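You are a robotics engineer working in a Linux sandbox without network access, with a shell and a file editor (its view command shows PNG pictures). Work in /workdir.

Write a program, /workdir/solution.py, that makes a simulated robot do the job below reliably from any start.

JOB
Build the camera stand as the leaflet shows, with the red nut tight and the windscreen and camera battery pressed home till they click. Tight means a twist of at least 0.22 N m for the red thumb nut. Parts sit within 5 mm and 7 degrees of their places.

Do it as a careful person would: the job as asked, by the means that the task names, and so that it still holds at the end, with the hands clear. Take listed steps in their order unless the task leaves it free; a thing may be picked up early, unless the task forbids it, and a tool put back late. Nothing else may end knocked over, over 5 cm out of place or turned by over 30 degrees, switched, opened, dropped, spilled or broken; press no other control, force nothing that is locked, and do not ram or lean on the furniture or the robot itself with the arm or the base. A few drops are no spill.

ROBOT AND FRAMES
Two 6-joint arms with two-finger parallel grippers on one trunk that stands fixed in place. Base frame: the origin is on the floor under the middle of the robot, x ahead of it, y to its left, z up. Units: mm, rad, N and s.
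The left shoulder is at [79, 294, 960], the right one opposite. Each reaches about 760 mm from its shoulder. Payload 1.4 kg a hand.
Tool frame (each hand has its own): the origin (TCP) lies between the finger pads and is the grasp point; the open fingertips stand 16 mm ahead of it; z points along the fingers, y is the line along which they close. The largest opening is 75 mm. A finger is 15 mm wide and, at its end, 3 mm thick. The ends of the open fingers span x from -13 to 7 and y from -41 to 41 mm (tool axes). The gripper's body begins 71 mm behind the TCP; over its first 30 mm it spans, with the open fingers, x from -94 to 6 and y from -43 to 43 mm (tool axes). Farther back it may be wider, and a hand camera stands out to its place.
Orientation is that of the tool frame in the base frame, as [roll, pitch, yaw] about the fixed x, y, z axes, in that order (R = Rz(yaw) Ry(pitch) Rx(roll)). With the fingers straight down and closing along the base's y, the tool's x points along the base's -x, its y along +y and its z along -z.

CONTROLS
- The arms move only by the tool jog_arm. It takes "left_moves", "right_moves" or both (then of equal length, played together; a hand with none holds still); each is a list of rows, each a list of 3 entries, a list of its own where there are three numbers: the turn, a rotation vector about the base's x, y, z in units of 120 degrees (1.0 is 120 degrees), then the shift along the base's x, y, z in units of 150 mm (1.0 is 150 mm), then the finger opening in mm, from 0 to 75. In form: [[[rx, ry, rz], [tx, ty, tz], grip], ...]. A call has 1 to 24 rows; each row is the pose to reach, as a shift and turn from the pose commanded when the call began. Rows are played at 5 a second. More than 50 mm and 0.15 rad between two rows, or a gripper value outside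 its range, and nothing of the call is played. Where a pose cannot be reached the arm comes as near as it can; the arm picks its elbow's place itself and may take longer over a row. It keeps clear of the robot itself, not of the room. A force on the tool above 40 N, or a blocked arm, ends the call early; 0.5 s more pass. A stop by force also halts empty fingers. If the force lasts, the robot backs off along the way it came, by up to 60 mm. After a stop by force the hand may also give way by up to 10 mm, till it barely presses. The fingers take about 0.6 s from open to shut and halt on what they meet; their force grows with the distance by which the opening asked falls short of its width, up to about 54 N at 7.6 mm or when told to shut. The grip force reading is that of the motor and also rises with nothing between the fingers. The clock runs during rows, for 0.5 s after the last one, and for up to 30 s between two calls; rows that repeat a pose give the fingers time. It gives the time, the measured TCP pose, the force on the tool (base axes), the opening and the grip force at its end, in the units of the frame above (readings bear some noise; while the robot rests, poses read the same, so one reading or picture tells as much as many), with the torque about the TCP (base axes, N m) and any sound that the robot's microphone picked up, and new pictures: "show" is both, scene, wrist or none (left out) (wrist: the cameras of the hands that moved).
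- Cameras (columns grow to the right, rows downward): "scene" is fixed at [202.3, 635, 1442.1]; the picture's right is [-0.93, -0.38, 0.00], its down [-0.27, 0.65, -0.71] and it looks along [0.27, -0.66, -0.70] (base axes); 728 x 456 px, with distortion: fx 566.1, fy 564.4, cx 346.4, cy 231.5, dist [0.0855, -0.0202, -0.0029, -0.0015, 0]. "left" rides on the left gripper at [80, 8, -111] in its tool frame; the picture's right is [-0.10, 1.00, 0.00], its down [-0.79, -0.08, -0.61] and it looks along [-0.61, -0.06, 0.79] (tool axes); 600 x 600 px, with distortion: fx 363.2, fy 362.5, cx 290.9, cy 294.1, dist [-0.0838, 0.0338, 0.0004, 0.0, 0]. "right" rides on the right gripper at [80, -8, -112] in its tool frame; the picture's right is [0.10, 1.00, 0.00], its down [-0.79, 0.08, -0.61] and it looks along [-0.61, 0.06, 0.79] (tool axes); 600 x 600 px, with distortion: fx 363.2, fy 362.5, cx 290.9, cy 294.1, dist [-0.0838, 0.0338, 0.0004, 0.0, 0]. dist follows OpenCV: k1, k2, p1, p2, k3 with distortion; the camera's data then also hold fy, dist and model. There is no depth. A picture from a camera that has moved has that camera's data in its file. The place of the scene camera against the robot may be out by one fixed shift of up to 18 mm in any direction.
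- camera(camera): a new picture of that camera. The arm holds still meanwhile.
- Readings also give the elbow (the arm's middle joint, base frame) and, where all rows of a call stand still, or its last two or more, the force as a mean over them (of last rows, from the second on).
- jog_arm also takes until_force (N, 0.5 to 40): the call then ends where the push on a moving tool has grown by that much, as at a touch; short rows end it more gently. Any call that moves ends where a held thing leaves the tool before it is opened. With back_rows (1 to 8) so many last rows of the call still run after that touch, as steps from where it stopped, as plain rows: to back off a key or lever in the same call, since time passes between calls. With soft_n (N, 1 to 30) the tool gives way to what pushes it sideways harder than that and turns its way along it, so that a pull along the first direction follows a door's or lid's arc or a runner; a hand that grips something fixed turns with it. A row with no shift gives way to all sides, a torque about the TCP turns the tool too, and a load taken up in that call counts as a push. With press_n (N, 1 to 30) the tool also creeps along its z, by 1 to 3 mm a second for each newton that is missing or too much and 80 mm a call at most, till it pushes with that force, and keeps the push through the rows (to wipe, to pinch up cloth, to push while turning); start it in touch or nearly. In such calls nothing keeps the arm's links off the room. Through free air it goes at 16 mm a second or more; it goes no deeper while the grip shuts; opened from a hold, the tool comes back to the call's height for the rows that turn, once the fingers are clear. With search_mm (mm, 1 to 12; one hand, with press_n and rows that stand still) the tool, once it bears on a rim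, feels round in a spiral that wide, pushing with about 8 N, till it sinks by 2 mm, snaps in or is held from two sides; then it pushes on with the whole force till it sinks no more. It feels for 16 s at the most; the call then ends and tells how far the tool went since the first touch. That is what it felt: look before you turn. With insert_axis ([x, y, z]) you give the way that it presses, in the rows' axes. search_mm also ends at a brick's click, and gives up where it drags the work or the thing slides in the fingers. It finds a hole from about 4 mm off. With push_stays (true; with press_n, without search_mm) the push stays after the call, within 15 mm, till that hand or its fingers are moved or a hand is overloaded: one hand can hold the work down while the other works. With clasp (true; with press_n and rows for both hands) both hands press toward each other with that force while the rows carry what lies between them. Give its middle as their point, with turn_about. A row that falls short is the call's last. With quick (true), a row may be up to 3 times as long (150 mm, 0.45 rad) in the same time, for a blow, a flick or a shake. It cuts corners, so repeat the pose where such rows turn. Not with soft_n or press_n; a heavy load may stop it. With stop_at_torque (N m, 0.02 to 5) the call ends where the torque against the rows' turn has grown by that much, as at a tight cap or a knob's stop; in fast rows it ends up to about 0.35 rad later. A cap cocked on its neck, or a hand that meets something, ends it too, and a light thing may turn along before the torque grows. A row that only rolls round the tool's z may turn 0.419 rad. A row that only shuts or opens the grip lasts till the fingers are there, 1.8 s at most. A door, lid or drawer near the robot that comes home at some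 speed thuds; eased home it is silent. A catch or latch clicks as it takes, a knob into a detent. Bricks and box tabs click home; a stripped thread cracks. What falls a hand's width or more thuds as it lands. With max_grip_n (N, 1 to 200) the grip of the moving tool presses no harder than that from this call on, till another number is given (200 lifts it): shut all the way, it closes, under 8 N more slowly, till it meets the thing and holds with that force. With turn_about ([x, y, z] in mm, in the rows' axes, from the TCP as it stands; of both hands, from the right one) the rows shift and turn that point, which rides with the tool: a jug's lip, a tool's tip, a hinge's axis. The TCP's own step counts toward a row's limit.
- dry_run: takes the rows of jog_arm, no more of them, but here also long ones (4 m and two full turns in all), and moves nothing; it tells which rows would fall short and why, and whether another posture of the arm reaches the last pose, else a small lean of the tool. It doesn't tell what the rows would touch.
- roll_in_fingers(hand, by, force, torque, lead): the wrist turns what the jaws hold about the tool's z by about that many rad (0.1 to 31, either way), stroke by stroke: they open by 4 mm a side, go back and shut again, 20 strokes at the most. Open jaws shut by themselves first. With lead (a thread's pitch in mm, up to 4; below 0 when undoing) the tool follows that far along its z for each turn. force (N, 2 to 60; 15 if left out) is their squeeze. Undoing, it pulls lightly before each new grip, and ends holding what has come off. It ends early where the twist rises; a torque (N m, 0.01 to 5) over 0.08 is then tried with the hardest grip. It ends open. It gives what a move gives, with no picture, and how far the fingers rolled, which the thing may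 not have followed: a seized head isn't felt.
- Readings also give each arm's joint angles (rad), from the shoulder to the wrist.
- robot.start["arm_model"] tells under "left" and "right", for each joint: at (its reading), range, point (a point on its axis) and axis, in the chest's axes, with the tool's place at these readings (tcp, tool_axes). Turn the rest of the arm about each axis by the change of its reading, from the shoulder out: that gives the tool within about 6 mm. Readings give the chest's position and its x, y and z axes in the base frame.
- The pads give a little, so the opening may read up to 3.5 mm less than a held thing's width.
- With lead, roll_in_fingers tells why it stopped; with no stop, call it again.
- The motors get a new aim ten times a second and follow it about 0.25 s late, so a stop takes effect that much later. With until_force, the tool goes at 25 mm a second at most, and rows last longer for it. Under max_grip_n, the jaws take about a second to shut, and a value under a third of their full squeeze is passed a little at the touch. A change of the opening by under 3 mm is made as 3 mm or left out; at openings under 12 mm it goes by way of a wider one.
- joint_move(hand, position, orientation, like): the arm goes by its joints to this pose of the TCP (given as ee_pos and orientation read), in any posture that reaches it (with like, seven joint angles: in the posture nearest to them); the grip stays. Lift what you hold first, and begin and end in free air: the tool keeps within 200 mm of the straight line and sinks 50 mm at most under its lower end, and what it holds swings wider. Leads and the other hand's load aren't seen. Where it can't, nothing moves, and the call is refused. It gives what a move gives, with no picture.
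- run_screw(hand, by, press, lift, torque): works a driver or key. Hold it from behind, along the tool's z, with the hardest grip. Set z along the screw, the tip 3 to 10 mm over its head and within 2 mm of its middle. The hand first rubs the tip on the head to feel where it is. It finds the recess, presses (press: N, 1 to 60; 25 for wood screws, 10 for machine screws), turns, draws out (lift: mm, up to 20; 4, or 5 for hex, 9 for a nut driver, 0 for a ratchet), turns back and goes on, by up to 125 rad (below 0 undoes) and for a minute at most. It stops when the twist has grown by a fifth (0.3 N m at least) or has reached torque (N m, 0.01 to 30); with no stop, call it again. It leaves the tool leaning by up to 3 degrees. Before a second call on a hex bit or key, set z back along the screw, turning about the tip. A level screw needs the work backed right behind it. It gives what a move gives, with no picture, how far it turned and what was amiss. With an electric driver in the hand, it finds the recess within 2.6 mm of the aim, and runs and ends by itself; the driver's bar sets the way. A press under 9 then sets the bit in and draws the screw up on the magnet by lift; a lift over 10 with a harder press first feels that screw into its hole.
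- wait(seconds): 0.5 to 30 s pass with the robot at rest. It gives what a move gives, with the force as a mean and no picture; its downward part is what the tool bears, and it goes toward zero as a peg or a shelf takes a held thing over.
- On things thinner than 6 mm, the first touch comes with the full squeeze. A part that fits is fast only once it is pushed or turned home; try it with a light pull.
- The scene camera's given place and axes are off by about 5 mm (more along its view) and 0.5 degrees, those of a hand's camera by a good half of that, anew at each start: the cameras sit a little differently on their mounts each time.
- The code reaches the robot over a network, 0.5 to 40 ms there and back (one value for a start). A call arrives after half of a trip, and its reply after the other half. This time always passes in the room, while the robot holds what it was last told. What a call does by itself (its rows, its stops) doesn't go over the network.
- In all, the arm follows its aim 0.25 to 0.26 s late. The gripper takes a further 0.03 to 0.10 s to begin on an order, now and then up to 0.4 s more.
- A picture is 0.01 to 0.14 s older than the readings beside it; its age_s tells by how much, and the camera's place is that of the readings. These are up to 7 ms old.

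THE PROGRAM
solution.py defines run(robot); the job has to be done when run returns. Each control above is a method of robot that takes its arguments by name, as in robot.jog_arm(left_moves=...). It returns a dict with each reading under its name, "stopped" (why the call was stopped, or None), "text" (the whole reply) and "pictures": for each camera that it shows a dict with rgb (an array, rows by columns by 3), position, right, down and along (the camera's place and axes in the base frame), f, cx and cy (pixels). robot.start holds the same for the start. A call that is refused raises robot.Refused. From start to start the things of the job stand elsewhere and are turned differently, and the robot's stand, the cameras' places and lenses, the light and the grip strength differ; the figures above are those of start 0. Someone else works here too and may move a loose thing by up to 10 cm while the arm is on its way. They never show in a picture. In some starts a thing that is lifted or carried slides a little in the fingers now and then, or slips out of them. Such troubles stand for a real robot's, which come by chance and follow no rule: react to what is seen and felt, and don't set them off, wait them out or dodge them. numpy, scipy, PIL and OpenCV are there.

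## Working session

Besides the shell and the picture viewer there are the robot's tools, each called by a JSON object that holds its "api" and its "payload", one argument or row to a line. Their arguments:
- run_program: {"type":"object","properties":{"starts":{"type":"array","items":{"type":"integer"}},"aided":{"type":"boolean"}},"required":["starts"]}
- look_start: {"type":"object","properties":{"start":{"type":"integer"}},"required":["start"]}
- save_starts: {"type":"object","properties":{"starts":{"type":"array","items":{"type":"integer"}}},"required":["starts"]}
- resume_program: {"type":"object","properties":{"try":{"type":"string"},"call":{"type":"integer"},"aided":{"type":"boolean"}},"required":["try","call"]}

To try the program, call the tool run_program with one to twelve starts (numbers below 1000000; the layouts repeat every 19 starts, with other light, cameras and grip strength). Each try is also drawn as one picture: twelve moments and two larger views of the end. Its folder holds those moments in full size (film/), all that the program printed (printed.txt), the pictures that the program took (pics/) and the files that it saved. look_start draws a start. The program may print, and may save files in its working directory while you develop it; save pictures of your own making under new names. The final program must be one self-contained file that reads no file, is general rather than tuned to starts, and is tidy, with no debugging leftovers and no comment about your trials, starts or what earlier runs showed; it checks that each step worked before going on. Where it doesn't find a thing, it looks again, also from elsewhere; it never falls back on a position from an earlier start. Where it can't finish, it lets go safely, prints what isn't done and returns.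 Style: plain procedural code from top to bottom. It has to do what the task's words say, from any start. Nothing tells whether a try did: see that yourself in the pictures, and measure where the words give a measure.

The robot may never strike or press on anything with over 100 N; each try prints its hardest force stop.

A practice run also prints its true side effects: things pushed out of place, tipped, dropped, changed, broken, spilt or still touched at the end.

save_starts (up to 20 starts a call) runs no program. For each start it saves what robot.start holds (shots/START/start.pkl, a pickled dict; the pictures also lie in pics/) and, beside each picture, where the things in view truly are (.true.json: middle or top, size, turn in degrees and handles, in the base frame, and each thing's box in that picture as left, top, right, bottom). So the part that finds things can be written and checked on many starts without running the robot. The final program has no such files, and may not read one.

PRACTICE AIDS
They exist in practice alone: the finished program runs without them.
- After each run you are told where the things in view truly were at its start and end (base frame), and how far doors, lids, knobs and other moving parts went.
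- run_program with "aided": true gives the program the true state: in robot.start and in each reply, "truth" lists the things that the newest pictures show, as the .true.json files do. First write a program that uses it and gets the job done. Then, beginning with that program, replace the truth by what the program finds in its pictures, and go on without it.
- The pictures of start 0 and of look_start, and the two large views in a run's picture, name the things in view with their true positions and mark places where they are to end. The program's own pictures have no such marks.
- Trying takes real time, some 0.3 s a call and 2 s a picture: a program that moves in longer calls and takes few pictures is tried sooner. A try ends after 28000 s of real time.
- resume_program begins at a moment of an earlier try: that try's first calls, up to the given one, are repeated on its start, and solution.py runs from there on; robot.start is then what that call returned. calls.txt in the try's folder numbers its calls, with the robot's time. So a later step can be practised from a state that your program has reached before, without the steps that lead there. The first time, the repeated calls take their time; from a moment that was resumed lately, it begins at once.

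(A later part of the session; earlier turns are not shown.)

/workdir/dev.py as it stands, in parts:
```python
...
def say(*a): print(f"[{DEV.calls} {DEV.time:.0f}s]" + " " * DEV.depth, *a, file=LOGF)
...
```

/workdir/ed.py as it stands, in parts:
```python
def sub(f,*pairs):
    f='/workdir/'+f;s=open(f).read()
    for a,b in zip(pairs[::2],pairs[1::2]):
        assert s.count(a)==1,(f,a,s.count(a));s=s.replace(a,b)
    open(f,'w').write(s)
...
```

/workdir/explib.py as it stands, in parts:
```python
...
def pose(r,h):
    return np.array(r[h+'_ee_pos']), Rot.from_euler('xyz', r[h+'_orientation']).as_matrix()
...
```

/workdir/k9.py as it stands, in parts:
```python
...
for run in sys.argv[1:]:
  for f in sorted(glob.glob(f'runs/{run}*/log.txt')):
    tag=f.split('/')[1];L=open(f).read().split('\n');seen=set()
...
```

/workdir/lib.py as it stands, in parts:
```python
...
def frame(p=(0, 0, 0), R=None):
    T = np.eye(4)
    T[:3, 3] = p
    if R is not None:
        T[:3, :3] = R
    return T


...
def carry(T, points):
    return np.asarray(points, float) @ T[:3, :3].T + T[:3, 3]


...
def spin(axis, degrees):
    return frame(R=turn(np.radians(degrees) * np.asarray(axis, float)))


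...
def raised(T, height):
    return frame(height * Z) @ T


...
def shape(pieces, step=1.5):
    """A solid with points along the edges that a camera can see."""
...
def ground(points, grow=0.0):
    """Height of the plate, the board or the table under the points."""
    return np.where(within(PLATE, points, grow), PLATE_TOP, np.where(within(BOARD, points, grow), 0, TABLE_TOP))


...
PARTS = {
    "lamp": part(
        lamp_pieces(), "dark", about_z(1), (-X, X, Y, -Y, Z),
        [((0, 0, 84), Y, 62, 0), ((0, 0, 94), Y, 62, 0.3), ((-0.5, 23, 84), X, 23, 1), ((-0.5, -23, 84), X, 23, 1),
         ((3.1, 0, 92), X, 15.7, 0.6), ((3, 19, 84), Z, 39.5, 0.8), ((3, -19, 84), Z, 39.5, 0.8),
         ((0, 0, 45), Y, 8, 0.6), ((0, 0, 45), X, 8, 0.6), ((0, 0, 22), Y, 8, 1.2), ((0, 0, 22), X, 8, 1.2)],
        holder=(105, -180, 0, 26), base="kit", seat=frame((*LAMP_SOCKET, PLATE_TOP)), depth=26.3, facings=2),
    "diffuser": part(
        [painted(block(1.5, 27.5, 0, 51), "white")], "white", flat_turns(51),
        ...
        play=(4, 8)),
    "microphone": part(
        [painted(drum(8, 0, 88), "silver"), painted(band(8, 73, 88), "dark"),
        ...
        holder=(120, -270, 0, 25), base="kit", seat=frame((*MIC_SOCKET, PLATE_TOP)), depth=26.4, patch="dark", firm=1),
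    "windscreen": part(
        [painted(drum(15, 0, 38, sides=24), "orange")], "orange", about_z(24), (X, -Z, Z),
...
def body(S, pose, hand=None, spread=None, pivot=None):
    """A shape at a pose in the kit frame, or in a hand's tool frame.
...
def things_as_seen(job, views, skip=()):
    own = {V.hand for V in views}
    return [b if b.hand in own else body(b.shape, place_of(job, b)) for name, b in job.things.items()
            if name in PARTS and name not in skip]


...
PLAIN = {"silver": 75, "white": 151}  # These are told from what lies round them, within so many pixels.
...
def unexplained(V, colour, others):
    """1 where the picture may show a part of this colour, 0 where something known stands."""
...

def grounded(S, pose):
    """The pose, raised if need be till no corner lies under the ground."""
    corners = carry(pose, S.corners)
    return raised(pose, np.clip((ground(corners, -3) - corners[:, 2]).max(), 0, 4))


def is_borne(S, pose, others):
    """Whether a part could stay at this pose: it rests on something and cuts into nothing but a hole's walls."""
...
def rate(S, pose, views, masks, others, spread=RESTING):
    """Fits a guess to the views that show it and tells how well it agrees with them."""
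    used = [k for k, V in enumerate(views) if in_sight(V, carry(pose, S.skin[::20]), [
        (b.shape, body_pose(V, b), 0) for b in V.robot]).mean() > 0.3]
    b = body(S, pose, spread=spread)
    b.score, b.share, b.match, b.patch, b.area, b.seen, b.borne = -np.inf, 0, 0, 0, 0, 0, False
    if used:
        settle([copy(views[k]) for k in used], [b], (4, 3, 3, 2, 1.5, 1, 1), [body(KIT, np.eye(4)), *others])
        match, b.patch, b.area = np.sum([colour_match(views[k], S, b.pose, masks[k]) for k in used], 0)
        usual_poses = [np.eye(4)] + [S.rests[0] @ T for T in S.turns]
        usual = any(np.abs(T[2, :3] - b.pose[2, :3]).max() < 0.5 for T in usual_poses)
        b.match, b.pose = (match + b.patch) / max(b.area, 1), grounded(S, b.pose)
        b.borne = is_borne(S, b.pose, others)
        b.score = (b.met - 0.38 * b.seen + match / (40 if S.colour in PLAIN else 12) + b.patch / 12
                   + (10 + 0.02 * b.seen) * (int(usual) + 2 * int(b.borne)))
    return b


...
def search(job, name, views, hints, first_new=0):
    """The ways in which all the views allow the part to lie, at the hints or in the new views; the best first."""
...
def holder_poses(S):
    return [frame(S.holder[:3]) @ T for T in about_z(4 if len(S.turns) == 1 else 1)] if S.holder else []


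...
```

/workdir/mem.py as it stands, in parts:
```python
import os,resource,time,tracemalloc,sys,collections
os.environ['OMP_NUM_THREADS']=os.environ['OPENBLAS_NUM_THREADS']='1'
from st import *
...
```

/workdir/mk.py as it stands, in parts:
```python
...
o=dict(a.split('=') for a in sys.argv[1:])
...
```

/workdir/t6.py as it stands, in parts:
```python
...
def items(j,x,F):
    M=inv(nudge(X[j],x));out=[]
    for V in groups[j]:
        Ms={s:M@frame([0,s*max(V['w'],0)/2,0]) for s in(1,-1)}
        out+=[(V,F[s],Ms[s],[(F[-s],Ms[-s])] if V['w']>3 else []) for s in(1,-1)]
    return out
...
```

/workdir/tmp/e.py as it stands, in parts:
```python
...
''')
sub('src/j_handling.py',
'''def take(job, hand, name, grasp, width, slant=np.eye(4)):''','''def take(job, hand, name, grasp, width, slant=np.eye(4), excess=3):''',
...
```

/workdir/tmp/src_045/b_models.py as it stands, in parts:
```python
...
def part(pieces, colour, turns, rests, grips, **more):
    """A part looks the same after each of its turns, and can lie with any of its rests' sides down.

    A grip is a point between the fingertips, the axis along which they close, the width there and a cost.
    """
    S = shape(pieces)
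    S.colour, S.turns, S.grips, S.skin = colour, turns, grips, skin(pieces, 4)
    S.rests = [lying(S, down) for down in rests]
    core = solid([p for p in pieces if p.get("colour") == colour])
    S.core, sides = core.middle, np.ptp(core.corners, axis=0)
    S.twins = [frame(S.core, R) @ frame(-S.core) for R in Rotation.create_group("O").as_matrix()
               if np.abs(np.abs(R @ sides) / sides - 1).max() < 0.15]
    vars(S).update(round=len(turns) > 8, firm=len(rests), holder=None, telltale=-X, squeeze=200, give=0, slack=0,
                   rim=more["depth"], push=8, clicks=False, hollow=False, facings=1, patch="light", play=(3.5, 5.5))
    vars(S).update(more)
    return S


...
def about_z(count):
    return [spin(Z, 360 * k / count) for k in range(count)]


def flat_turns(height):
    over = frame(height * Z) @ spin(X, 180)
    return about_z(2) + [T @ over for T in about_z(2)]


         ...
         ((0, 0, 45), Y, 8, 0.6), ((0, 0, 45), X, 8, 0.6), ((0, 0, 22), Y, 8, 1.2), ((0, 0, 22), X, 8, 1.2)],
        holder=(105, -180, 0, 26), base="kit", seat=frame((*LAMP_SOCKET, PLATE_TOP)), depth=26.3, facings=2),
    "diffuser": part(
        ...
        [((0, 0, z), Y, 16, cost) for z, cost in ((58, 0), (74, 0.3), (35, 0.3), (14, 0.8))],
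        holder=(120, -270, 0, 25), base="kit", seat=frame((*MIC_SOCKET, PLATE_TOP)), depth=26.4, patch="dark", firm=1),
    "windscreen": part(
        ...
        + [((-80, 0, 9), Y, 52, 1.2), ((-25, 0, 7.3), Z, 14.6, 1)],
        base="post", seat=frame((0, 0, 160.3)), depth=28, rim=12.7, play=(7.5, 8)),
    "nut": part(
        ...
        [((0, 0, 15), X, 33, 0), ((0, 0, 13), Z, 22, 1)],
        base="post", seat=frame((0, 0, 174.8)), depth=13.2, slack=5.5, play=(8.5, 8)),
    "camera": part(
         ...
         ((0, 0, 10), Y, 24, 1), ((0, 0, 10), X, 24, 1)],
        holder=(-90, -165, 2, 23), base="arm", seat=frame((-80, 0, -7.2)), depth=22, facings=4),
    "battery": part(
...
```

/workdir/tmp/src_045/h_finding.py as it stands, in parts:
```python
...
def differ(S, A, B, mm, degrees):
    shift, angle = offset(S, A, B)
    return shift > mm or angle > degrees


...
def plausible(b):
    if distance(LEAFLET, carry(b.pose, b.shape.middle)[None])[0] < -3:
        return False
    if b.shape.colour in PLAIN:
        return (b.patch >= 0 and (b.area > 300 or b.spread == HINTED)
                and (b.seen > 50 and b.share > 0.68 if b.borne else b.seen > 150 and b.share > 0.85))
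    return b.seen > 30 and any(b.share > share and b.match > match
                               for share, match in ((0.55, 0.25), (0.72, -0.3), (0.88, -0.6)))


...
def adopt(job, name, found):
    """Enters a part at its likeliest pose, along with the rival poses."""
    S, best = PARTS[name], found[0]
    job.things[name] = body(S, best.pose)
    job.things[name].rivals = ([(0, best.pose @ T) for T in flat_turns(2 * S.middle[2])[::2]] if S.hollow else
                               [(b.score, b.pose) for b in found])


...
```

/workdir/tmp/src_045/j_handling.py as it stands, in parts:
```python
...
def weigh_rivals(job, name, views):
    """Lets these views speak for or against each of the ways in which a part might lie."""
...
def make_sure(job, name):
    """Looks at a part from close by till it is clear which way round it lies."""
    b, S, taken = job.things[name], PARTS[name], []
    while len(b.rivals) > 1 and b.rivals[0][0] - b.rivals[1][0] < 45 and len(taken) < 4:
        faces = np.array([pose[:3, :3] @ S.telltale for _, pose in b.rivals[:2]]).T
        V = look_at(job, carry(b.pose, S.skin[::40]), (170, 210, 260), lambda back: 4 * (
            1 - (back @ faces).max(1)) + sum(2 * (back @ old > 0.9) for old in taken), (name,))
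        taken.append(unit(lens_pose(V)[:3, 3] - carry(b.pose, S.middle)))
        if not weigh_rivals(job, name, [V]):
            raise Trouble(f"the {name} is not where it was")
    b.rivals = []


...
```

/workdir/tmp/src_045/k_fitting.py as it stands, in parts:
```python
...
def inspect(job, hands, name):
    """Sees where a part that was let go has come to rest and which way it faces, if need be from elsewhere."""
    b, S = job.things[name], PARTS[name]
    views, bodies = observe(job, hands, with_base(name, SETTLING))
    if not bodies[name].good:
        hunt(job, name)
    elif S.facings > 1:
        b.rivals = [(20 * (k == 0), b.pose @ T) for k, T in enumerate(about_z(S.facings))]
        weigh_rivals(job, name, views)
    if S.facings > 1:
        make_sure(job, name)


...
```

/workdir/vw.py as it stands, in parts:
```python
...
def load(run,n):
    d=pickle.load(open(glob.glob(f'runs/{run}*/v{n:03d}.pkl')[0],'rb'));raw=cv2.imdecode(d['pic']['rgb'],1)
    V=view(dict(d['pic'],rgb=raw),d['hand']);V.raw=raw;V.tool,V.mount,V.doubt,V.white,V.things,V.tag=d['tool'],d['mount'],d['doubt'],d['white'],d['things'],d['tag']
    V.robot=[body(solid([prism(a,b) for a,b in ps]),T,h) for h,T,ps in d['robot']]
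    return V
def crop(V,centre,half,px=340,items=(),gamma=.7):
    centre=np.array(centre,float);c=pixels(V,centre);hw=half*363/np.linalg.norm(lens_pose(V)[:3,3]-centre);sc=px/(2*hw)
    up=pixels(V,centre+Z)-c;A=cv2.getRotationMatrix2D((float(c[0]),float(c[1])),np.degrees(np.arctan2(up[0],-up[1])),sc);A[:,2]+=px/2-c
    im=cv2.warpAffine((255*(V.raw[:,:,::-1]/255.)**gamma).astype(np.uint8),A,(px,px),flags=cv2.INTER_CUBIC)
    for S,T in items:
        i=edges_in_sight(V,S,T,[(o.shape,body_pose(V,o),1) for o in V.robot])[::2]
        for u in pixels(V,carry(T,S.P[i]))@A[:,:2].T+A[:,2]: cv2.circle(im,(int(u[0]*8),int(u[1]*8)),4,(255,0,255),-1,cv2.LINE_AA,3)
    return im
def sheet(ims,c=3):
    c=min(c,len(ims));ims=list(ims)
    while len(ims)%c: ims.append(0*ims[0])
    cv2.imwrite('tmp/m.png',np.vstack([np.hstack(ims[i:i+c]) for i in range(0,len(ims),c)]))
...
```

```bash
cd /workdir && grep -n "arm" runs/047_start132/log.txt | cut -c1-200 | head -40; ls runs/047_start132 | head -30 | tr '\n' ' '; ls -t *.py | head -12
```

```text
5:[17 41s]   adopt arm [  6.4 239.4   8.3] up [-0.  0. -1.] 0.97 0.61 614 [955, 905]
121:[185 425s]    > jog_arm right {} F [-4.5, -2.5, 15.3] T [0.07, -0.06, 0.0] w 0.0 41.5 | ['heard: snap']
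151:[224 488s] STATE arm 224
152:[224 488s] make_sure arm [955, 905] [1.0, -1.0] calls 0 changed False
153:[225 497s] take arm left w32.0 slant[0. 0. 0.]0 p[ -6.2 211.8  21.8] tilt1 az89 grasp [-15.    0.   -3.7] [0. 0. 1.]
154:[228 506s] o073 l kit0.78 (1.3 -0.9 0.6|0.0 -0.3 -0.3) arm 0.99/341 (0.2 0.2 -0.7|0.2 -0.1 0.0)
155:[233 513s] o074 l kit0.76 (-0.5 -0.8 -0.6|0.1 0.1 -0.3) arm 0.96/198 (-0.1 -0.0 0.1|-0.1 -0.1 -0.0)
157:[236 522s] o075 l kit0.86 (-0.6 1.6 -1.1|0.1 0.3 0.3) arm 0.88/197 (-2.0 -0.0 0.4|-0.1 0.9 0.2)
158:[236 522s] take arm right w52.0 slant[0. 0. 0.]0 p[-92.8  -9.6 146.7] tilt55 az99 grasp [-82.6   0.    9.7] [ 1.   0.  -0.3]
159:[238 527s] o076 r kit0.88 (-0.8 0.5 0.1|0.0 0.0 0.1) arm 0.68/358 (0.1 -0.3 -0.1|-0.3 -0.2 -0.0)
160:[246 540s] o077 r kit0.86 (0.4 -0.6 0.2|-0.0 0.0 -0.1) arm 0.77/401 (0.0 0.0 0.0|0.0 0.1 -0.0)
161:[246 540s] put_in arm p[-20.7  -0.8 179.1] tilt76 az0
162:[251 553s] o079 r kit0.00 (-0.7 0.9 0.7|0.1 -0.0 0.1) l kit0.82 (0.1 1.3 -0.7|-0.0 0.2 0.2) post 0.92/545 (-0.1 -0.1 -0.1|-0.0 0.0 -0.1) arm 0.78/768 (0.0 -0.0 0.0|0.0 0.1 -0.0)
165:[256 561s] o081 r kit0.00 (-0.4 0.0 0.2|-0.0 0.0 0.0) l kit0.82 (0.2 0.7 -0.0|-0.0 0.0 0.0) post 0.93/525 (0.0 -0.1 0.1|-0.1 -0.0 0.1) arm 0.77/783 (-0.0 -0.0 0.1|0.0 0.1 -0.0)
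168:[261 568s] o083 r kit0.00 (-0.4 0.6 -0.2|-0.0 0.0 0.1) l kit0.84 (0.1 0.3 0.1|0.0 -0.0 0.0) post 0.97/358 (-0.1 -0.1 0.1|-0.1 0.0 -0.1) arm 0.73/727 (-0.0 0.0 0.0|0.0 0.0 -0.0)
171:[265 572s] o085 r kit0.00 (-0.1 -0.4 -0.4|-0.1 0.1 -0.0) l kit0.84 (0.1 0.2 -0.0|-0.0 0.0 0.0) post 0.98/356 (0.1 0.0 0.1|-0.0 -0.1 0.0) arm 0.70/915 (-0.1 0.1 0.1|0.0 -0.0 0.1)
172:[265 572s] DONE arm offset 2.5 mm 3.8 deg
195:[307 690s] o097 l kit0.00 (-0.4 0.1 -0.1|0.0 0.0 -0.0) nut 0.93/94 (0.4 -0.2 -0.1|0.1 -0.4 1.1) post 0.98/94 (-0.0 0.0 0.0|0.1 -0.0 -0.3) arm 0.57/448 (-0.4 0.0 -0.1|0.0 0.0 -0.0)
201:[318 753s] o098 l kit0.00 (0.2 -0.0 -0.0|0.0 -0.0 -0.0) nut 0.96/100 (-0.3 0.3 0.0|-0.1 -0.0 0.2) post 1.00/73 (0.0 -0.1 0.0|0.0 -0.0 0.2) arm 0.62/425 (-0.0 -0.3 -0.1|0.0 0.0 -0.0)
207:[329 816s] o099 l kit0.00 (-0.1 -0.0 -0.0|0.0 0.0 -0.0) nut 0.94/94 (0.1 -0.0 0.0|-0.1 -0.0 0.8) post 0.99/82 (-0.0 -0.0 -0.0|0.1 -0.1 -0.1) arm 0.55/451 (-0.0 0.1 0.0|0.0 -0.0 0.0)
213:[340 880s] o100 l kit0.00 (-0.3 -0.2 -0.0|-0.0 0.0 -0.0) nut 0.96/80 (0.3 -0.1 0.0|-0.0 -0.0 0.5) post 0.99/95 (-0.0 0.0 0.0|0.0 0.0 -0.1) arm 0.56/457 (-0.1 0.0 -0.0|0.0 0.0 -0.0)
214:[341 884s]    > jog_arm left {'max_grip_n': 25, 'stop_at_torque': 0.15} F [-6.5, 5.5, -3.9] T [-0.09, -0.14, -0.07] w 32.7 20.9 | ['stopped in row 7 (left hand): the torque grew by the amount aske
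221:[353 898s] o101 l kit0.93 (-0.1 0.2 0.1|0.0 -0.0 0.0) nut 0.81/111 (0.2 -0.1 0.1|0.2 0.2 0.6) post 0.00/0 (0.0 0.0 0.0|0.0 0.0 0.0) arm 0.59/411 (0.1 0.3 -0.1|0.0 0.0 0.0)
229:[365 928s] o105 r kit0.94 (-0.8 0.4 0.3|-0.1 0.0 0.1) l kit0.85 (0.5 1.2 -0.2|0.0 0.1 0.2) arm 0.63/986 (0.2 -0.0 -0.0|0.0 -0.0 0.0) camera 0.86/353 (0.1 -0.0 -0.1|-0.0 0.1 -0.0)
232:[369 934s] o107 r kit0.96 (-1.2 1.3 0.7|0.1 -0.0 0.2) l kit0.84 (0.4 1.0 -0.2|-0.0 0.1 0.1) arm 0.63/925 (0.1 0.1 -0.2|0.2 -0.0 0.1) camera 0.90/376 (0.0 0.0 0.1|-0.1 0.3 -0.0)
235:[374 942s] o109 r kit0.93 (-0.3 -0.0 0.0|-0.1 -0.0 0.0) l kit0.85 (0.3 0.6 0.0|-0.0 0.1 0.0) arm 0.75/575 (-0.2 0.2 0.1|0.0 -0.1 0.1) camera 0.96/253 (0.0 0.0 0.0|-0.1 0.1 -0.1)
238:[378 945s] o111 r kit0.94 (0.1 -0.3 -0.1|-0.0 -0.1 -0.1) l kit0.85 (0.2 0.5 0.2|0.0 0.0 0.0) arm 0.77/588 (-0.1 0.1 0.2|-0.0 -0.1 0.1) camera 0.95/428 (-0.3 0.0 -0.1|0.2 0.3 -0.3)
284:[437 1065s]    > jog_arm left {} F [-4.0, 4.3, 2.4] T [-0.03, -0.04, -0.01] w 0.0 41.8 | ['heard: snap']
calls.txt film film.png log.txt o008.jpg o009.jpg o010.jpg o011.jpg o012.jpg o014.jpg o016.jpg o018.jpg o020.jpg o021.jpg o022.jpg o024.jpg o026.jpg o028.jpg o030.jpg o032.jpg o033.jpg o034.jpg o036.jpg o038.jpg o040.jpg o042.jpg o044.jpg o046.jpg o048.jpg o049.jpg solution.py
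lib.py
mem.py
steal.py
k9.py
k8.py
dev.py
p2.py
ms4.py
h2.py
ms3.py
ms2.py
```

```bash
cd /workdir && cp -r src tmp/src_047 && cp lib.py tmp/lib_047.py && python - <<'E'
from ed import *
sub('src/h_finding.py',
'''        b.match, b.pose = (match + b.patch) / max(b.area, 1), grounded(S, b.pose)
        b.borne = is_borne(S, b.pose, others)
        b.score = (b.met - 0.38 * b.seen + match / (40 if S.colour in PLAIN else 12) + b.patch / 12
                   + (10 + 0.02 * b.seen) * (int(usual) + 2 * int(b.borne)))
''','''        sunk = np.clip(depth_in_ground(S, b.pose) - 2, 0, 6)
        b.match, b.pose = (match + b.patch) / max(b.area, 1), grounded(S, b.pose)
        b.borne = is_borne(S, b.pose, others)
        b.score = (b.met - 0.38 * b.seen + match / (40 if S.colour in PLAIN else 12) + b.patch / 12
                   + (10 + 0.02 * b.seen) * (int(usual) + 2 * int(b.borne) - sunk))
''',
'''def grounded(S, pose):
    """The pose, raised if need be till no corner lies under the ground."""
    corners = carry(pose, S.corners)
    return raised(pose, np.clip((ground(corners, -3) - corners[:, 2]).max(), 0, 4))
''','''def depth_in_ground(S, pose):
    corners = carry(pose, S.corners)
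    return (ground(corners, -3) - corners[:, 2]).max()


def grounded(S, pose):
    """The pose, raised if need be till no corner lies under the ground."""
    return raised(pose, np.clip(depth_in_ground(S, pose), 0, 4))
''')
E
python mk.py; cat > k10.py <<'E'
"""python k10.py PARTS RUN... : survey margins, old and new"""
import os; os.environ['OMP_NUM_THREADS']=os.environ['OPENBLAS_NUM_THREADS']='1'
from vw import *
import re,importlib.util
cv2.setNumThreads(1)
sp=importlib.util.spec_from_file_location('old','tmp/lib_047.py');old=importlib.util.module_from_spec(sp);sp.loader.exec_module(old)
ORDER=("post", "microphone", "diffuser", "nut", "arm", "windscreen", "battery", "lamp", "camera")
for run in sys.argv[2:]:
  for f in sorted(glob.glob(f'runs/{run}*/log.txt')):
    tag=f.split('/')[1];views=[]
    for n in range(1,30):
        V=load(tag,n)
        if V.tag=='survey': views.append(V)
        elif views: break
    for name in sys.argv[1].split(','):
        out=''
        for L in (old,sys.modules['lib']):
            job=SimpleNamespace(hands={},things={m:body(L.PARTS[m],t[2]) for m,t in views[0].things.items() if ORDER.index(m)<ORDER.index(name)})
            F=L.search(job,name,views,holder_poses(PARTS[name]))
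            out+=' | '+(' '.join('%d(%+.0f)'%(b.score,b.pose[2,2]) for b in F[:3])+' '+str(carry(F[0].pose,PARTS[name].middle).round()) if F else 'none')
        print(tag,name,out,flush=True)
E
(timeout 560 python k10.py arm 047 > tmp/a1.txt 2>&1 &) ; timeout 560 python k10.py arm 046 > tmp/a2.txt 2>&1; sleep 5; cat tmp/a1.txt tmp/a2.txt
```

```text
047_start126 arm  | 2219(+1) 1936(-1) [  1. 286.  12.] | 2211(+1) 1746(-1) [  1. 286.  12.]
047_start127 arm  | 2623(+1) 2202(-1) [-34. 197.  11.] | 2622(+1) 1984(-1) [-34. 197.  11.]
047_start128 arm  | 2908(+1) 2473(-1) [ 25. 185.  11.] | 2908(+1) 2263(-1) [ 25. 185.  11.]
047_start129 arm  | 2051(+1) 1857(-1) [ 99. 289.  12.] | 2047(+1) 1685(-1) [ 99. 289.  12.]
047_start130 arm  | 2380(+1) 2026(-1) [100. 284.  11.] | 2380(+1) 1838(-1) [100. 284.  11.]
047_start131 arm  | 2881(+1) 2333(-1) [ 49. 235.  11.] | 2881(+1) 2147(-1) [ 49. 235.  11.]
047_start132 arm  | 955(-1) 905(+1) [  6. 239.   8.] | 905(+1) 864(-1) [  7. 239.  11.]
047_start133 arm  | 1677(+1) 1410(-1) [  8. 304.  12.] | 1676(+1) 1265(-1) [  8. 304.  11.]
047_start134 arm  | 1817(+1) 1625(-1) [ 60. 365.   8.] | 1803(+1) 1457(-1) [ 60. 365.   8.]
047_start135 arm  | 2268(+1) 1938(-1) [ 80. 277.  11.] | 2268(+1) 1757(-1) [ 80. 277.  11.]
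047_start136 arm  | 2568(+1) 2184(-1) [-50. 281.  11.] | 2566(+1) 1993(-1) [-50. 281.  11.]
047_start137 arm  | 2895(+1) 2404(-1) [ 29. 215.  11.] | 2895(+1) 2202(-1) [ 29. 215.  11.]
046_start114 arm  | 1749(+1) 1446(-1) [  9. 304.  11.] | 1749(+1) 1301(-1) [  9. 304.  11.]
046_start115 arm  | 1996(+1) 1817(-1) [ 60. 365.   8.] | 1986(+1) 1679(-1) [ 60. 365.   8.]
046_start116 arm  | 1901(+1) 1683(-1) [ 80. 276.  11.] | 1891(+1) 1553(-1) [ 80. 276.  11.]
046_start117 arm  | 2745(+1) 2320(-1) [-50. 281.  11.] | 2745(+1) 2126(-1) [-50. 281.  11.]
046_start118 arm  | 3303(+1) 2723(-1) [ 29. 215.  11.] | 3303(+1) 2503(-1) [ 29. 215.  11.]
046_start119 arm  | 3068(+1) 2737(-1) [ 55. 305.  11.] | 3103(+1) 2518(-1) [ 55. 305.  11.]
046_start120 arm  | 2364(+1) 2086(-1) [-39. 330.   9.] | 2360(+1) 1941(-1) [-39. 330.   9.]
046_start121 arm  | 2406(+1) 2057(-1) [-27. 181.  11.] | 2406(+1) 1866(-1) [-27. 181.  11.]
046_start122 arm  | 1553(+1) 1430(-1) [100. 267.  11.] | 1553(+1) 1308(-1) [100. 267.  11.]
046_start123 arm  | 1774(+1) 1582(-1) [ 10. 274.  11.] | 1774(+1) 1440(-1) [ 10. 274.  11.]
046_start124 arm  | 2681(+1) 2176(-1) [ 48. 309.  11.] | 2681(+1) 1969(-1) [ 48. 309.  11.]
046_start125 arm  | 1769(+1) 1541(-1) 889(+1) [112. 271.  10.] | 1768(+1) 1390(-1) 871(+1) [112. 271.  10.]
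```

```bash
cd /workdir && head -12 runs/047_start132/log.txt | cut -c1-200; (timeout 570 python k10.py post,microphone,diffuser,nut,battery,lamp,camera 047_start12 047_start130 047_start131 > tmp/a1.txt 2>&1 &) ; timeout 570 python k10.py post,microphone,diffuser,nut,battery,lamp,camera 047_start13[2-7] > tmp/a2.txt 2>&1; sleep 5; cat tmp/a1.txt tmp/a2.txt | sort -k2,2 -s | cut -c10-
```

```text
[17 41s]   adopt post [105.1 175.3  94. ] up [ 0. -0.  1.] 0.82 -0.20 835 [401]
[17 41s]   adopt microphone [ 120.3 -270.1   45.1] up [ 0. -0.  1.] 0.88 0.67 384 [296]
[17 41s]   adopt diffuser [  30.2 -255.7   26. ] up [ 0. -0.  1.] 0.86 0.43 219 [152]
[17 41s]   adopt nut [ 44.3 138.2  11.2] up [-0.  0.  1.] 0.88 0.88 606 [949, 757]
[17 41s]   adopt arm [  6.4 239.4   8.3] up [-0.  0. -1.] 0.97 0.61 614 [955, 905]
[17 41s]   adopt windscreen [-137.1 -173.5   15. ] up [-1.  0. -0.] 0.94 0.71 602 [847, 845]
[17 41s]   adopt battery [ -19.6 -209.1    6.5] up [-1. -0. -0.] 0.93 0.74 230 [358, 244]
[17 41s]   adopt lamp [140.6  65.5  12.6] up [ 1. -0. -0.] 0.85 0.93 1837 [2903]
[17 41s]   adopt camera [-126.   -71.2   29.1] up [0. 0. 1.] 0.88 0.78 1537 [1687, 1292, 1285]
[17 41s] survey 0.86 0.89 0.85 0.86 0.90 0.81 0.88 missing []
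[17 41s] STATE lamp 17
[17 41s] make_sure lamp [2903] [] calls 0 changed False
126 battery  | 377(-0) 293(-1) 211(+0) [-136. -183.    7.] | 377(-0) 293(-1) 211(+0) [-136. -183.    7.]
127 battery  | 181(-0) 141(-1) [ -50. -327.    2.] | 181(-0) 141(-1) [ -50. -327.    2.]
128 battery  | 534(-0) [ -79. -292.    6.] | 534(-0) [ -79. -292.    6.]
129 battery  | 185(-0) 157(-1) [ -90. -357.    1.] | 185(-0) 124(-1) [ -90. -357.    1.]
130 battery  | 520(-0) [ -22. -235.    6.] | 520(-0) [ -22. -235.    6.]
131 battery  | 184(+0) 144(-1) [ 119. -339.    1.] | 184(+0) 143(-1) [ 119. -339.    1.]
132 battery  | 358(-0) 244(-0) [ -20. -209.    6.] | 358(-0) 244(-0) [ -20. -209.    6.]
133 battery  | 204(-0) 155(-0) 114(-1) [  72. -353.    2.] | 204(-0) 145(-0) 114(-1) [  72. -353.    2.]
134 battery  | 179(+0) 157(-1) 128(+0) [   9. -325.    2.] | 179(+0) 157(-1) [   8. -325.    4.]
135 battery  | 435(-0) 315(-1) [  -1. -390.    1.] | 435(-0) 295(-1) [  -1. -390.    1.]
136 battery  | 225(+0) 163(-1) [ 115. -377.    1.] | 225(+0) 170(-1) [ 115. -377.    1.]
137 battery  | 247(+0) 89(-1) 86(-1) [ -72. -308.    5.] | 247(+0) 68(-1) 60(-1) [ -72. -308.    5.]
126 camera  | 567(+1) 508(+1) 492(+1) [-153.  -59.   29.] | 566(+1) 495(+1) 482(+1) [-153.  -59.   29.]
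127 camera  | 1364(+1) 1147(+1) 1066(+1) [-145.   43.   29.] | 1364(+1) 1145(+1) 1065(+1) [-145.   43.   29.]
128 camera  | 974(+1) 859(+1) 706(+1) [-134.   -3.   29.] | 974(+1) 859(+1) 706(+1) [-134.   -3.   29.]
129 camera  | 650(+1) 650(+1) 390(+1) [ -90. -165.   29.] | 650(+1) 650(+1) 390(+1) [ -90. -165.   29.]
130 camera  | 699(+1) 509(+1) [-156.   22.   29.] | 699(+1) 509(+1) [-156.   22.   29.]
131 camera  | 1361(+1) 942(+1) 836(+1) [-160.   92.   29.] | 1361(+1) 942(+1) 836(+1) [-160.   92.   29.]
132 camera  | 1686(+1) 1291(+1) 1285(+1) [-126.  -71.   29.] | 1686(+1) 1291(+1) 1285(+1) [-126.  -71.   29.]
133 camera  | 1375(+1) 1342(+1) 1090(+1) [-142.   54.   29.] | 1375(+1) 1342(+1) 1090(+1) [-142.   54.   29.]
134 camera  | 1452(+1) 1322(+1) 1094(+1) [ -52. -182.   30.] | 1452(+1) 1322(+1) 1094(+1) [ -52. -182.   30.]
135 camera  | 1005(+1) 883(+1) 733(+1) [-135. -157.   29.] | 1005(+1) 882(+1) 733(+1) [-135. -157.   29.]
136 camera  | 1743(+1) 1474(+1) 1284(+1) [ -56. -180.   30.] | 1743(+1) 1474(+1) 1284(+1) [ -56. -180.   30.]
137 camera  | 1045(+1) 887(+1) 749(+1) [-143.   74.   29.] | 1042(+1) 876(+1) 739(+1) [-143.   74.   29.]
126 diffuser  | 172(+1) [  30. -255.   26.] | 172(+1) [  30. -255.   26.]
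127 diffuser  | 185(+1) [  30. -255.   26.] | 185(+1) [  30. -255.   26.]
128 diffuser  | 240(+1) [  30. -255.   26.] | 240(+1) [  30. -255.   26.]
129 diffuser  | 166(+1) [  30. -256.   26.] | 166(+1) [  30. -256.   26.]
130 diffuser  | 168(+1) [  30. -255.   26.] | 168(+1) [  30. -255.   26.]
131 diffuser  | 203(+1) [  30. -255.   26.] | 203(+1) [  30. -255.   26.]
132 diffuser  | 151(+1) [  30. -256.   26.] | 151(+1) [  30. -256.   26.]
133 diffuser  | 149(+1) [  31. -256.   26.] | 148(+1) [  31. -256.   26.]
134 diffuser  | 188(+1) [  30. -255.   26.] | 188(+1) [  30. -255.   26.]
135 diffuser  | 158(+1) [  30. -255.   26.] | 158(+1) [  30. -255.   26.]
136 diffuser  | 265(+1) [  30. -255.   26.] | 265(+1) [  30. -255.   26.]
137 diffuser  | 222(+1) [  30. -255.   26.] | 222(+1) [  30. -255.   26.]
126 lamp  | 728(-0) 684(-0) 429(-0) [ 110. -105.   31.] | 728(-0) 684(-0) 429(-0) [ 110. -105.   31.]
127 lamp  | 1962(+0) 1564(-0) [  69. -156.   12.] | 1962(+0) 1564(-0) [  69. -156.   12.]
128 lamp  | 2291(+0) 1948(+0) [  66. -178.   12.] | 2291(+0) 1948(+0) [  66. -178.   12.]
129 lamp  | 957(+0) 880(-0) [ 142. -113.   12.] | 955(+0) 894(+0) [ 142. -113.   12.]
130 lamp  | 1181(+0) [ 134. -177.   12.] | 1181(+0) [ 134. -177.   12.]
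131 lamp  | 1761(-0) [ 131. -180.   12.] | 1761(-0) [ 131. -180.   12.]
132 lamp  | 2902(-0) [141.  65.  13.] | 2903(-0) [141.  65.  13.]
133 lamp  | 2481(-0) 1858(+0) [141. -52.  12.] | 2481(-0) 1858(+0) [141. -52.  12.]
134 lamp  | 1061(+0) 958(+0) [ 139. -120.   12.] | 1061(+0) 958(+0) [ 139. -120.   12.]
135 lamp  | 1467(+0) 1131(-0) [ 137. -112.   13.] | 1467(+0) 1131(-0) [ 137. -112.   13.]
136 lamp  | 1999(+0) 1778(-0) [121.  20.  12.] | 1999(+0) 1778(-0) [121.  20.  12.]
137 lamp  | 1027(+0) 900(-0) [ 122. -110.   12.] | 1027(+0) 900(-0) [ 122. -110.   12.]
126 microphone  | 326(+1) [ 120. -270.   45.] | 321(+1) [ 120. -270.   45.]
127 microphone  | 180(+1) [ 120. -270.   45.] | 180(+1) [ 120. -270.   45.]
128 microphone  | 260(+1) [ 120. -270.   45.] | 260(+1) [ 120. -270.   45.]
129 microphone  | 428(+1) [ 120. -270.   45.] | 421(+1) [ 120. -270.   45.]
130 microphone  | 176(+1) [ 120. -270.   45.] | 176(+1) [ 120. -270.   45.]
131 microphone  | 89(+1) [ 120. -270.   45.] | 89(+1) [ 120. -270.   45.]
132 microphone  | 295(+1) [ 120. -270.   45.] | 292(+1) [ 120. -270.   45.]
133 microphone  | 159(+1) [ 120. -270.   45.] | 159(+1) [ 120. -270.   45.]
134 microphone  | 212(+1) [ 120. -270.   45.] | 212(+1) [ 120. -270.   45.]
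135 microphone  | 341(+1) [ 120. -270.   45.] | 341(+1) [ 120. -270.   45.]
136 microphone  | 447(+1) [ 120. -270.   45.] | 447(+1) [ 120. -270.   45.]
137 microphone  | 200(+1) [ 120. -270.   45.] | 200(+1) [ 120. -270.   45.]
126 nut  | 896(+1) 728(-1) [-119.  153.   12.] | 896(+1) 728(-1) [-119.  153.   12.]
127 nut  | 326(+1) 295(-1) 291(+1) [-171.  -91.    8.] | 308(+1) 295(-1) 278(+1) [-171.  -91.    8.]
128 nut  | 360(+1) 303(-1) 292(+1) [-153.  144.    9.] | 350(+1) 303(-1) 287(+1) [-154.  142.   12.]
129 nut  | 780(+1) 650(+1) 626(-1) [  5. 153.  11.] | 780(+1) 627(+1) 626(-1) [  5. 153.  11.]
130 nut  | 786(+1) 624(-1) [-31. 138.  11.] | 786(+1) 624(-1) [-31. 138.  11.]
131 nut  | 548(+1) 459(+1) 442(+1) [-147.  151.   11.] | 548(+1) 348(-1) [-147.  151.   11.]
132 nut  | 949(+1) 757(-1) [ 44. 138.  11.] | 948(+1) 757(-1) [ 44. 138.  11.]
133 nut  | 620(+1) 500(+1) 486(-1) [-79. 190.  12.] | 612(+1) 486(-1) 485(+1) [-79. 190.  12.]
134 nut  | 498(+1) 425(+1) 381(-1) [-144.   16.   12.] | 498(+1) 425(+1) 381(-1) [-144.   16.   12.]
135 nut  | 600(+1) 517(+1) 476(-1) [-141.  140.   12.] | 600(+1) 495(+1) 476(-1) [-141.  140.   12.]
136 nut  | 744(+1) 594(-1) [-21. 147.  11.] | 744(+1) 594(-1) [-21. 147.  11.]
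137 nut  | 482(+1) 400(-1) [-150.  175.   11.] | 445(+1) 400(-1) [-150.  175.   12.]
126 post  | 375(+1) [105. 175.  95.] | 375(+1) [105. 175.  95.]
127 post  | 416(+1) [105. 175.  94.] | 416(+1) [105. 175.  94.]
128 post  | 490(+1) [105. 175.  94.] | 490(+1) [105. 175.  94.]
129 post  | 485(+1) [105. 175.  94.] | 485(+1) [105. 175.  94.]
130 post  | 223(+1) [105. 175.  94.] | 223(+1) [105. 175.  94.]
131 post  | 216(+1) [105. 175.  94.] | 216(+1) [105. 175.  94.]
132 post  | 400(+1) [105. 175.  94.] | 400(+1) [105. 175.  94.]
133 post  | 529(+1) [105. 175.  94.] | 529(+1) [105. 175.  94.]
134 post  | 524(+1) [106. 175.  94.] | 485(+1) [106. 175.  94.]
135 post  | 475(+1) [105. 175.  94.] | 475(+1) [105. 175.  94.]
136 post  | 430(+1) [105. 175.  94.] | 430(+1) [105. 175.  94.]
137 post  | 354(+1) [105. 175.  94.] | 354(+1) [105. 175.  94.]
```

```bash
cd /workdir && python - <<'E'
from ed import *
sub('src/b_models.py',
'''def flat_turns(height):
    over = frame(height * Z) @ spin(X, 180)
    return about_z(2) + [T @ over for T in about_z(2)]
''','''def either_way_up(height):
    return [np.eye(4), frame(height * Z) @ spin(X, 180)]


def flat_turns(height):
    return [T @ way for way in either_way_up(height) for T in about_z(2)]
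''',
'hollow=False, facings=1, patch="light", play=(3.5, 5.5))','hollow=False, ways=[], patch="light", play=(3.5, 5.5))',
'depth=26.3, facings=2)','depth=26.3, ways=about_z(2))',
'depth=22, facings=4)','depth=22, ways=about_z(4))',
'depth=28, rim=12.7, play=(7.5, 8))','depth=28, rim=12.7, play=(7.5, 8), ways=either_way_up(14.6))',
'depth=13.2, slack=5.5, play=(8.5, 8))','depth=13.2, slack=5.5, play=(8.5, 8), ways=either_way_up(30))',
'''depth=26.4, patch="dark", firm=1)''','''depth=26.4, patch="dark", firm=1,
        ways=either_way_up(90))''',
'''    """A part looks the same after each of its turns, and can lie with any of its rests' sides down.

''','''    """A part looks the same after each of its turns, and can lie with any of its rests' sides down.

    Its ways are the turns with which it would go into its seat, rightly or wrongly.
''')
sub('src/h_finding.py','flat_turns(2 * S.middle[2])[::2]','either_way_up(2 * S.middle[2])')
sub('src/j_handling.py','''    while len(b.rivals) > 1 and b.rivals[0][0] - b.rivals[1][0] < 45 and len(taken) < 4:''',
'''    while len(b.rivals) > 1 and b.rivals[1][0] > 0.94 * b.rivals[0][0] - 45 and len(taken) < 4:''')
sub('src/k_fitting.py','''    elif S.facings > 1:
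        b.rivals = [(20 * (k == 0), b.pose @ T) for k, T in enumerate(about_z(S.facings))]
        weigh_rivals(job, name, views)
    if S.facings > 1:
        make_sure(job, name)
''','''    elif S.ways:
        b.rivals = [(20 * (k == 0), b.pose @ T) for k, T in enumerate(S.ways)]
        weigh_rivals(job, name, views)
    if S.ways:
        make_sure(job, name)
''')
E
python mk.py; cat > k11.py <<'E'
"""python k11.py PARTS RUN... : margins at inspect"""
import os; os.environ['OMP_NUM_THREADS']=os.environ['OPENBLAS_NUM_THREADS']='1'
from vw import *
import re
cv2.setNumThreads(1)
for run in sys.argv[2:]:
  for f in sorted(glob.glob(f'runs/{run}*/log.txt')):
    tag=f.split('/')[1];L=open(f).read().split('\n');out=''
    for name in sys.argv[1].split(','):
        try:
            i=[k for k,l in enumerate(L) if f'put_in {name}' in l][-1];i=next(k for k in range(i,len(L)) if 'let_go' in L[k])
            l=next(l for l in L[i:] if re.search(r'\] *o\d+ ',l))
        except (IndexError,StopIteration): continue
        n=int(re.search(r' o(\d+) ',l)[1]);views=[load(tag,k) for k in range(n-l.count(' kit')+1,n+1)]
        job=SimpleNamespace(hands={},things={m:body(PARTS[m],t[2]) for m,t in views[0].things.items()});b=job.things[name];T0=b.pose
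        b.rivals=[(20*(k==0),b.pose@T) for k,T in enumerate(PARTS[name].ways)];ok=weigh_rivals(job,name,views)
        r=b.rivals;out+=' | %s %d %d%s%s%s'%(name[:3],r[0][0],r[1][0],' WRONG'*differ(PARTS[name],r[0][1],T0,6,25),' look'*int(r[1][0]>.94*r[0][0]-45),' implausible'*(not ok))
    print(tag[9:],out,flush=True)
E
(timeout 570 python k11.py lamp,microphone,arm,nut,camera 047 > tmp/a1.txt 2>&1 &) ; timeout 570 python k11.py lamp,microphone,arm,nut,camera 046 > tmp/a2.txt 2>&1; sleep 8; cat tmp/a1.txt tmp/a2.txt
```

```text
Traceback (most recent call last):
  File "/workdir/k11.py", line 17, in <module>
    r=b.rivals;out+=' | %s %d %d%s%s%s'%(name[:3],r[0][0],r[1][0],' WRONG'*differ(PARTS[name],r[0][1],T0,6,25),' look'*int(r[1][0]>.94*r[0][0]-45),' implausible'*(not ok))
                                                                  ~~~~~~~~^~~~~~~~~~~~~~~~~~~~~~~~~~~~~~~~~~~~
TypeError: can't multiply sequence by non-int of type 'numpy.bool'
Traceback (most recent call last):
  File "/workdir/k11.py", line 17, in <module>
    r=b.rivals;out+=' | %s %d %d%s%s%s'%(name[:3],r[0][0],r[1][0],' WRONG'*differ(PARTS[name],r[0][1],T0,6,25),' look'*int(r[1][0]>.94*r[0][0]-45),' implausible'*(not ok))
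                                                                  ~~~~~~~~^~~~~~~~~~~~~~~~~~~~~~~~~~~~~~~~~~~~
TypeError: can't multiply sequence by non-int of type 'numpy.bool'
```

```bash
cd /workdir && sed -i "s/' WRONG'\*differ(PARTS\[name\],r\[0\]\[1\],T0,6,25)/' WRONG'*int(differ(PARTS[name],r[0][1],T0,6,25))/" k11.py; (timeout 570 python k11.py lamp,microphone,arm,nut,camera 047 > tmp/a1.txt 2>&1 &) ; timeout 570 python k11.py lamp,microphone,arm,nut,camera 046 > tmp/a2.txt 2>&1; sleep 8; cat tmp/a1.txt tmp/a2.txt
```

```text
126  | lam 563 410 | mic 201 139 implausible | arm 978 802 | nut 256 175 | cam 459 389 look
127  | lam 648 387 | mic 231 151 implausible | arm 1077 805 | nut 231 138 | cam 375 303
128  | lam 605 388 | mic 243 120 implausible | arm 1043 855 | nut 295 194 | cam 459 391 look
129  | lam 504 318 | mic 227 107 | arm 1154 953 | nut 278 172 | cam 404 333
130  | lam 630 328 | mic 226 150 implausible | arm 1181 983 | nut 271 163 | cam 341 270
131  | lam 571 339 | mic 243 159 | arm 1006 766 | nut 307 195 | cam 431 359
132  | lam 618 329 | mic 230 113 implausible | arm 714 605 WRONG | nut 281 183 | cam 343 318 look
133  | lam 540 337 | mic 236 114 | arm 1123 884 | nut 300 202 | cam 331 259
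134  | lam 550 339 | mic 213 96 implausible | arm 1144 914 | nut 284 188 | cam 368 300
135  | lam 688 360 | mic 256 128 | arm 1006 816 | nut 304 201 | cam 469 401 look
136  | lam 629 323 | mic 243 112 implausible | arm 1022 847 | nut 251 172 | cam 452 380 look
137  | lam 537 251 | mic 242 120 implausible | arm 1172 951 | nut 298 197 | cam 430 356
114  | lam 670 369 | mic 243 139 implausible | arm 990 753 | nut 294 222 | cam 365 293
115  | lam 522 346 | mic 224 105 implausible | arm 1072 849 | nut 274 206 | cam 351 283
116  | lam 648 420 | mic 264 125 | arm 897 738 | nut 290 199 | cam 444 386 look
117  | lam 630 317 | mic 253 113 | arm 1139 930 | nut 268 175 | cam 452 388 look
118  | lam 548 249 | mic 225 101 implausible
119  | lam 497 268 | mic 265 152 | arm 905 727 | nut 227 145 | cam 464 392 look
120  | lam 572 305 | mic 230 150 implausible | arm 1164 932 | nut 312 215 | cam 460 388 look
121  | lam 617 419 | mic 229 111 | arm 1063 836 | nut 283 199 | cam 407 335
122  | lam 670 319 | mic 222 101 implausible | arm 633 440 | nut 310 204 | cam 352 284
123  | lam 837 288 | mic 233 114 implausible | arm 1047 871 | nut 284 206 | cam 363 298 look
124  | lam 532 329 | mic 246 127 implausible | arm 925 694 | nut 272 199 | cam 362 290
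125  | lam 566 341 | mic 260 123 | arm 1158 916 | nut 299 214 | cam 399 321
```

```bash
cd /workdir && sed -i 's/0.94 \* b.rivals/0.96 * b.rivals/' src/j_handling.py && python mk.py && sed -i 's/>.94\*/>.96*/' k11.py && cat > tmp/t.py <<'E'
from vw import *
import re
ims=[]
for tag in ('047_start126','047_start127','047_start129','047_start134'):
    name='microphone';L=open(f'runs/{tag}/log.txt').read().split('\n')
    i=[k for k,l in enumerate(L) if f'put_in {name}' in l][-1];i=next(k for k in range(i,len(L)) if 'let_go' in L[k])
    l=next(l for l in L[i:] if re.search(r'\] *o\d+ ',l))
    n=int(re.search(r' o(\d+) ',l)[1]);views=[load(tag,k) for k in range(n-l.count(' kit')+1,n+1)]
    job=SimpleNamespace(hands={},things={m:body(PARTS[m],t[2]) for m,t in views[0].things.items()});b=job.things[name];S=b.shape
    others=things_as_seen(job,[],(name,));masks=[unexplained(V,S.colour,others) for V in views]
    for T in S.ways:
        f=rate(S,b.pose@T,views,masks,others);print(tag,round(f.score),'share %.2f seen %d patch %d area %d match %.2f'%(f.share,f.seen,f.patch,f.area,f.match),f.borne,carry(f.pose,S.middle))
    ims+=[crop(V,carry(b.pose,S.middle),70,300,[(S,b.pose)]) for V in views]
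sheet(ims,4)
E
PYTHONPATH=. python tmp/t.py
```

```text
Traceback (most recent call last):
  File "/workdir/tmp/t.py", line 1, in <module>
    from vw import *
  File "/workdir/vw.py", line 1, in <module>
    from lib import *
  File "/workdir/lib.py", line 11, in <module>
    import cv2
ModuleNotFoundError: No module named 'cv2'
```

View /workdir/tmp/m.png

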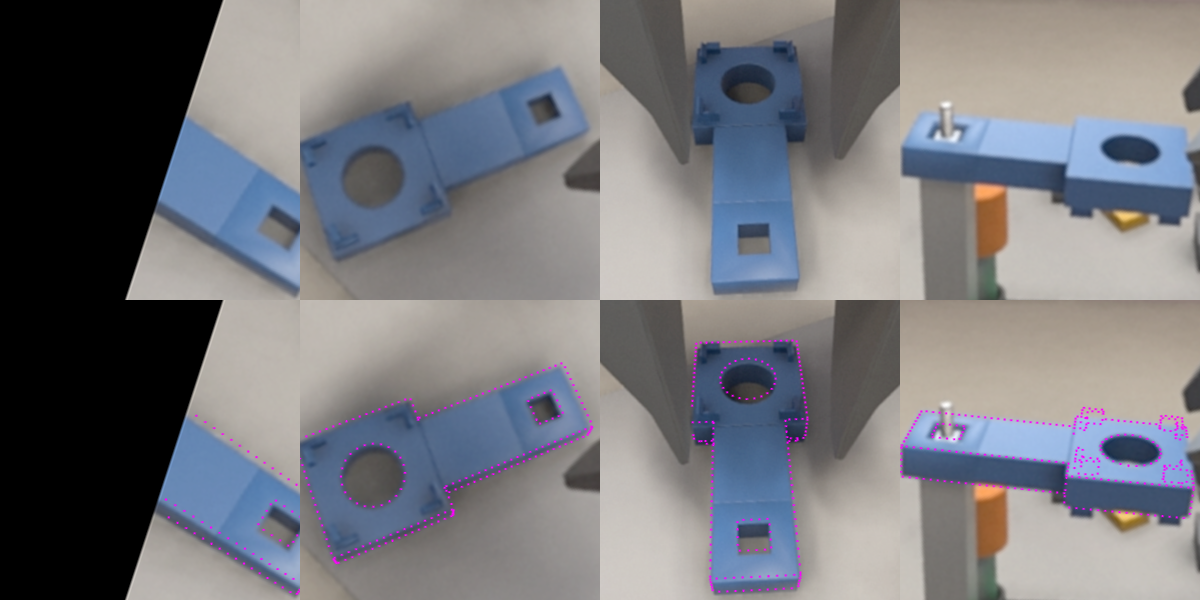

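```bash
cd /workdir && cp tmp/t.py t.py && python t.py
```

```text
047_start126 181 share 0.82 seen 307 patch -8 area 250 match 0.86 True [ 62.49 -76.33  52.11]
047_start126 139 share 0.85 seen 221 patch 0 area 278 match 0.94 True [ 62.43 -76.38  52.05]
047_start127 211 share 0.88 seen 321 patch -4 area 234 match 0.86 True [ 62.44 -76.15  52.04]
047_start127 151 share 0.91 seen 220 patch 0 area 259 match 0.85 True [ 62.42 -76.15  52.  ]
047_start129 208 share 0.83 seen 313 patch 189 area 858 match 0.36 True [ 62.4  -76.02  52.04]
047_start129 107 share 0.84 seen 220 patch 0 area 832 match 0.34 True [ 62.36 -76.03  51.93]
047_start134 193 share 0.84 seen 322 patch 0 area 198 match 0.80 True [ 62.61 -75.99  52.04]
047_start134 97 share 0.84 seen 220 patch 0 area 176 match 0.80 True [ 62.45 -76.04  51.57]
```

View /workdir/tmp/m.png

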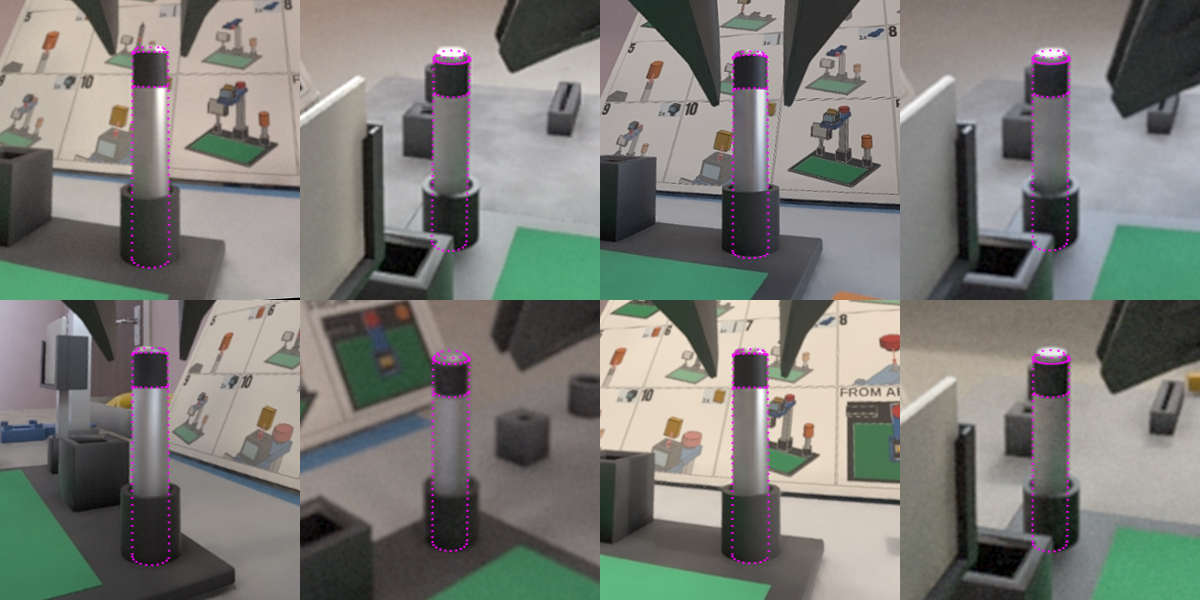

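```bash
cd /workdir && sed -i 's/return (b.patch >= 0 and (b.area/return (b.patch > -20 and (b.area/' src/h_finding.py && cat > flip.py <<'E'

_pick_up = pick_up; FLIPPED = set()
def pick_up(job, name):
    if name in ("microphone", "arm", "nut") and name not in FLIPPED:
        FLIPPED.add(name); make_sure(job, name); b = job.things[name]; b.pose = b.pose @ b.shape.ways[1]; say("HOOK flipped", name)
    return _pick_up(job, name)
E
python mk.py add=flip.py && python lint.py
```

```text
unused global run
attrs never read set()
no docstring []
```

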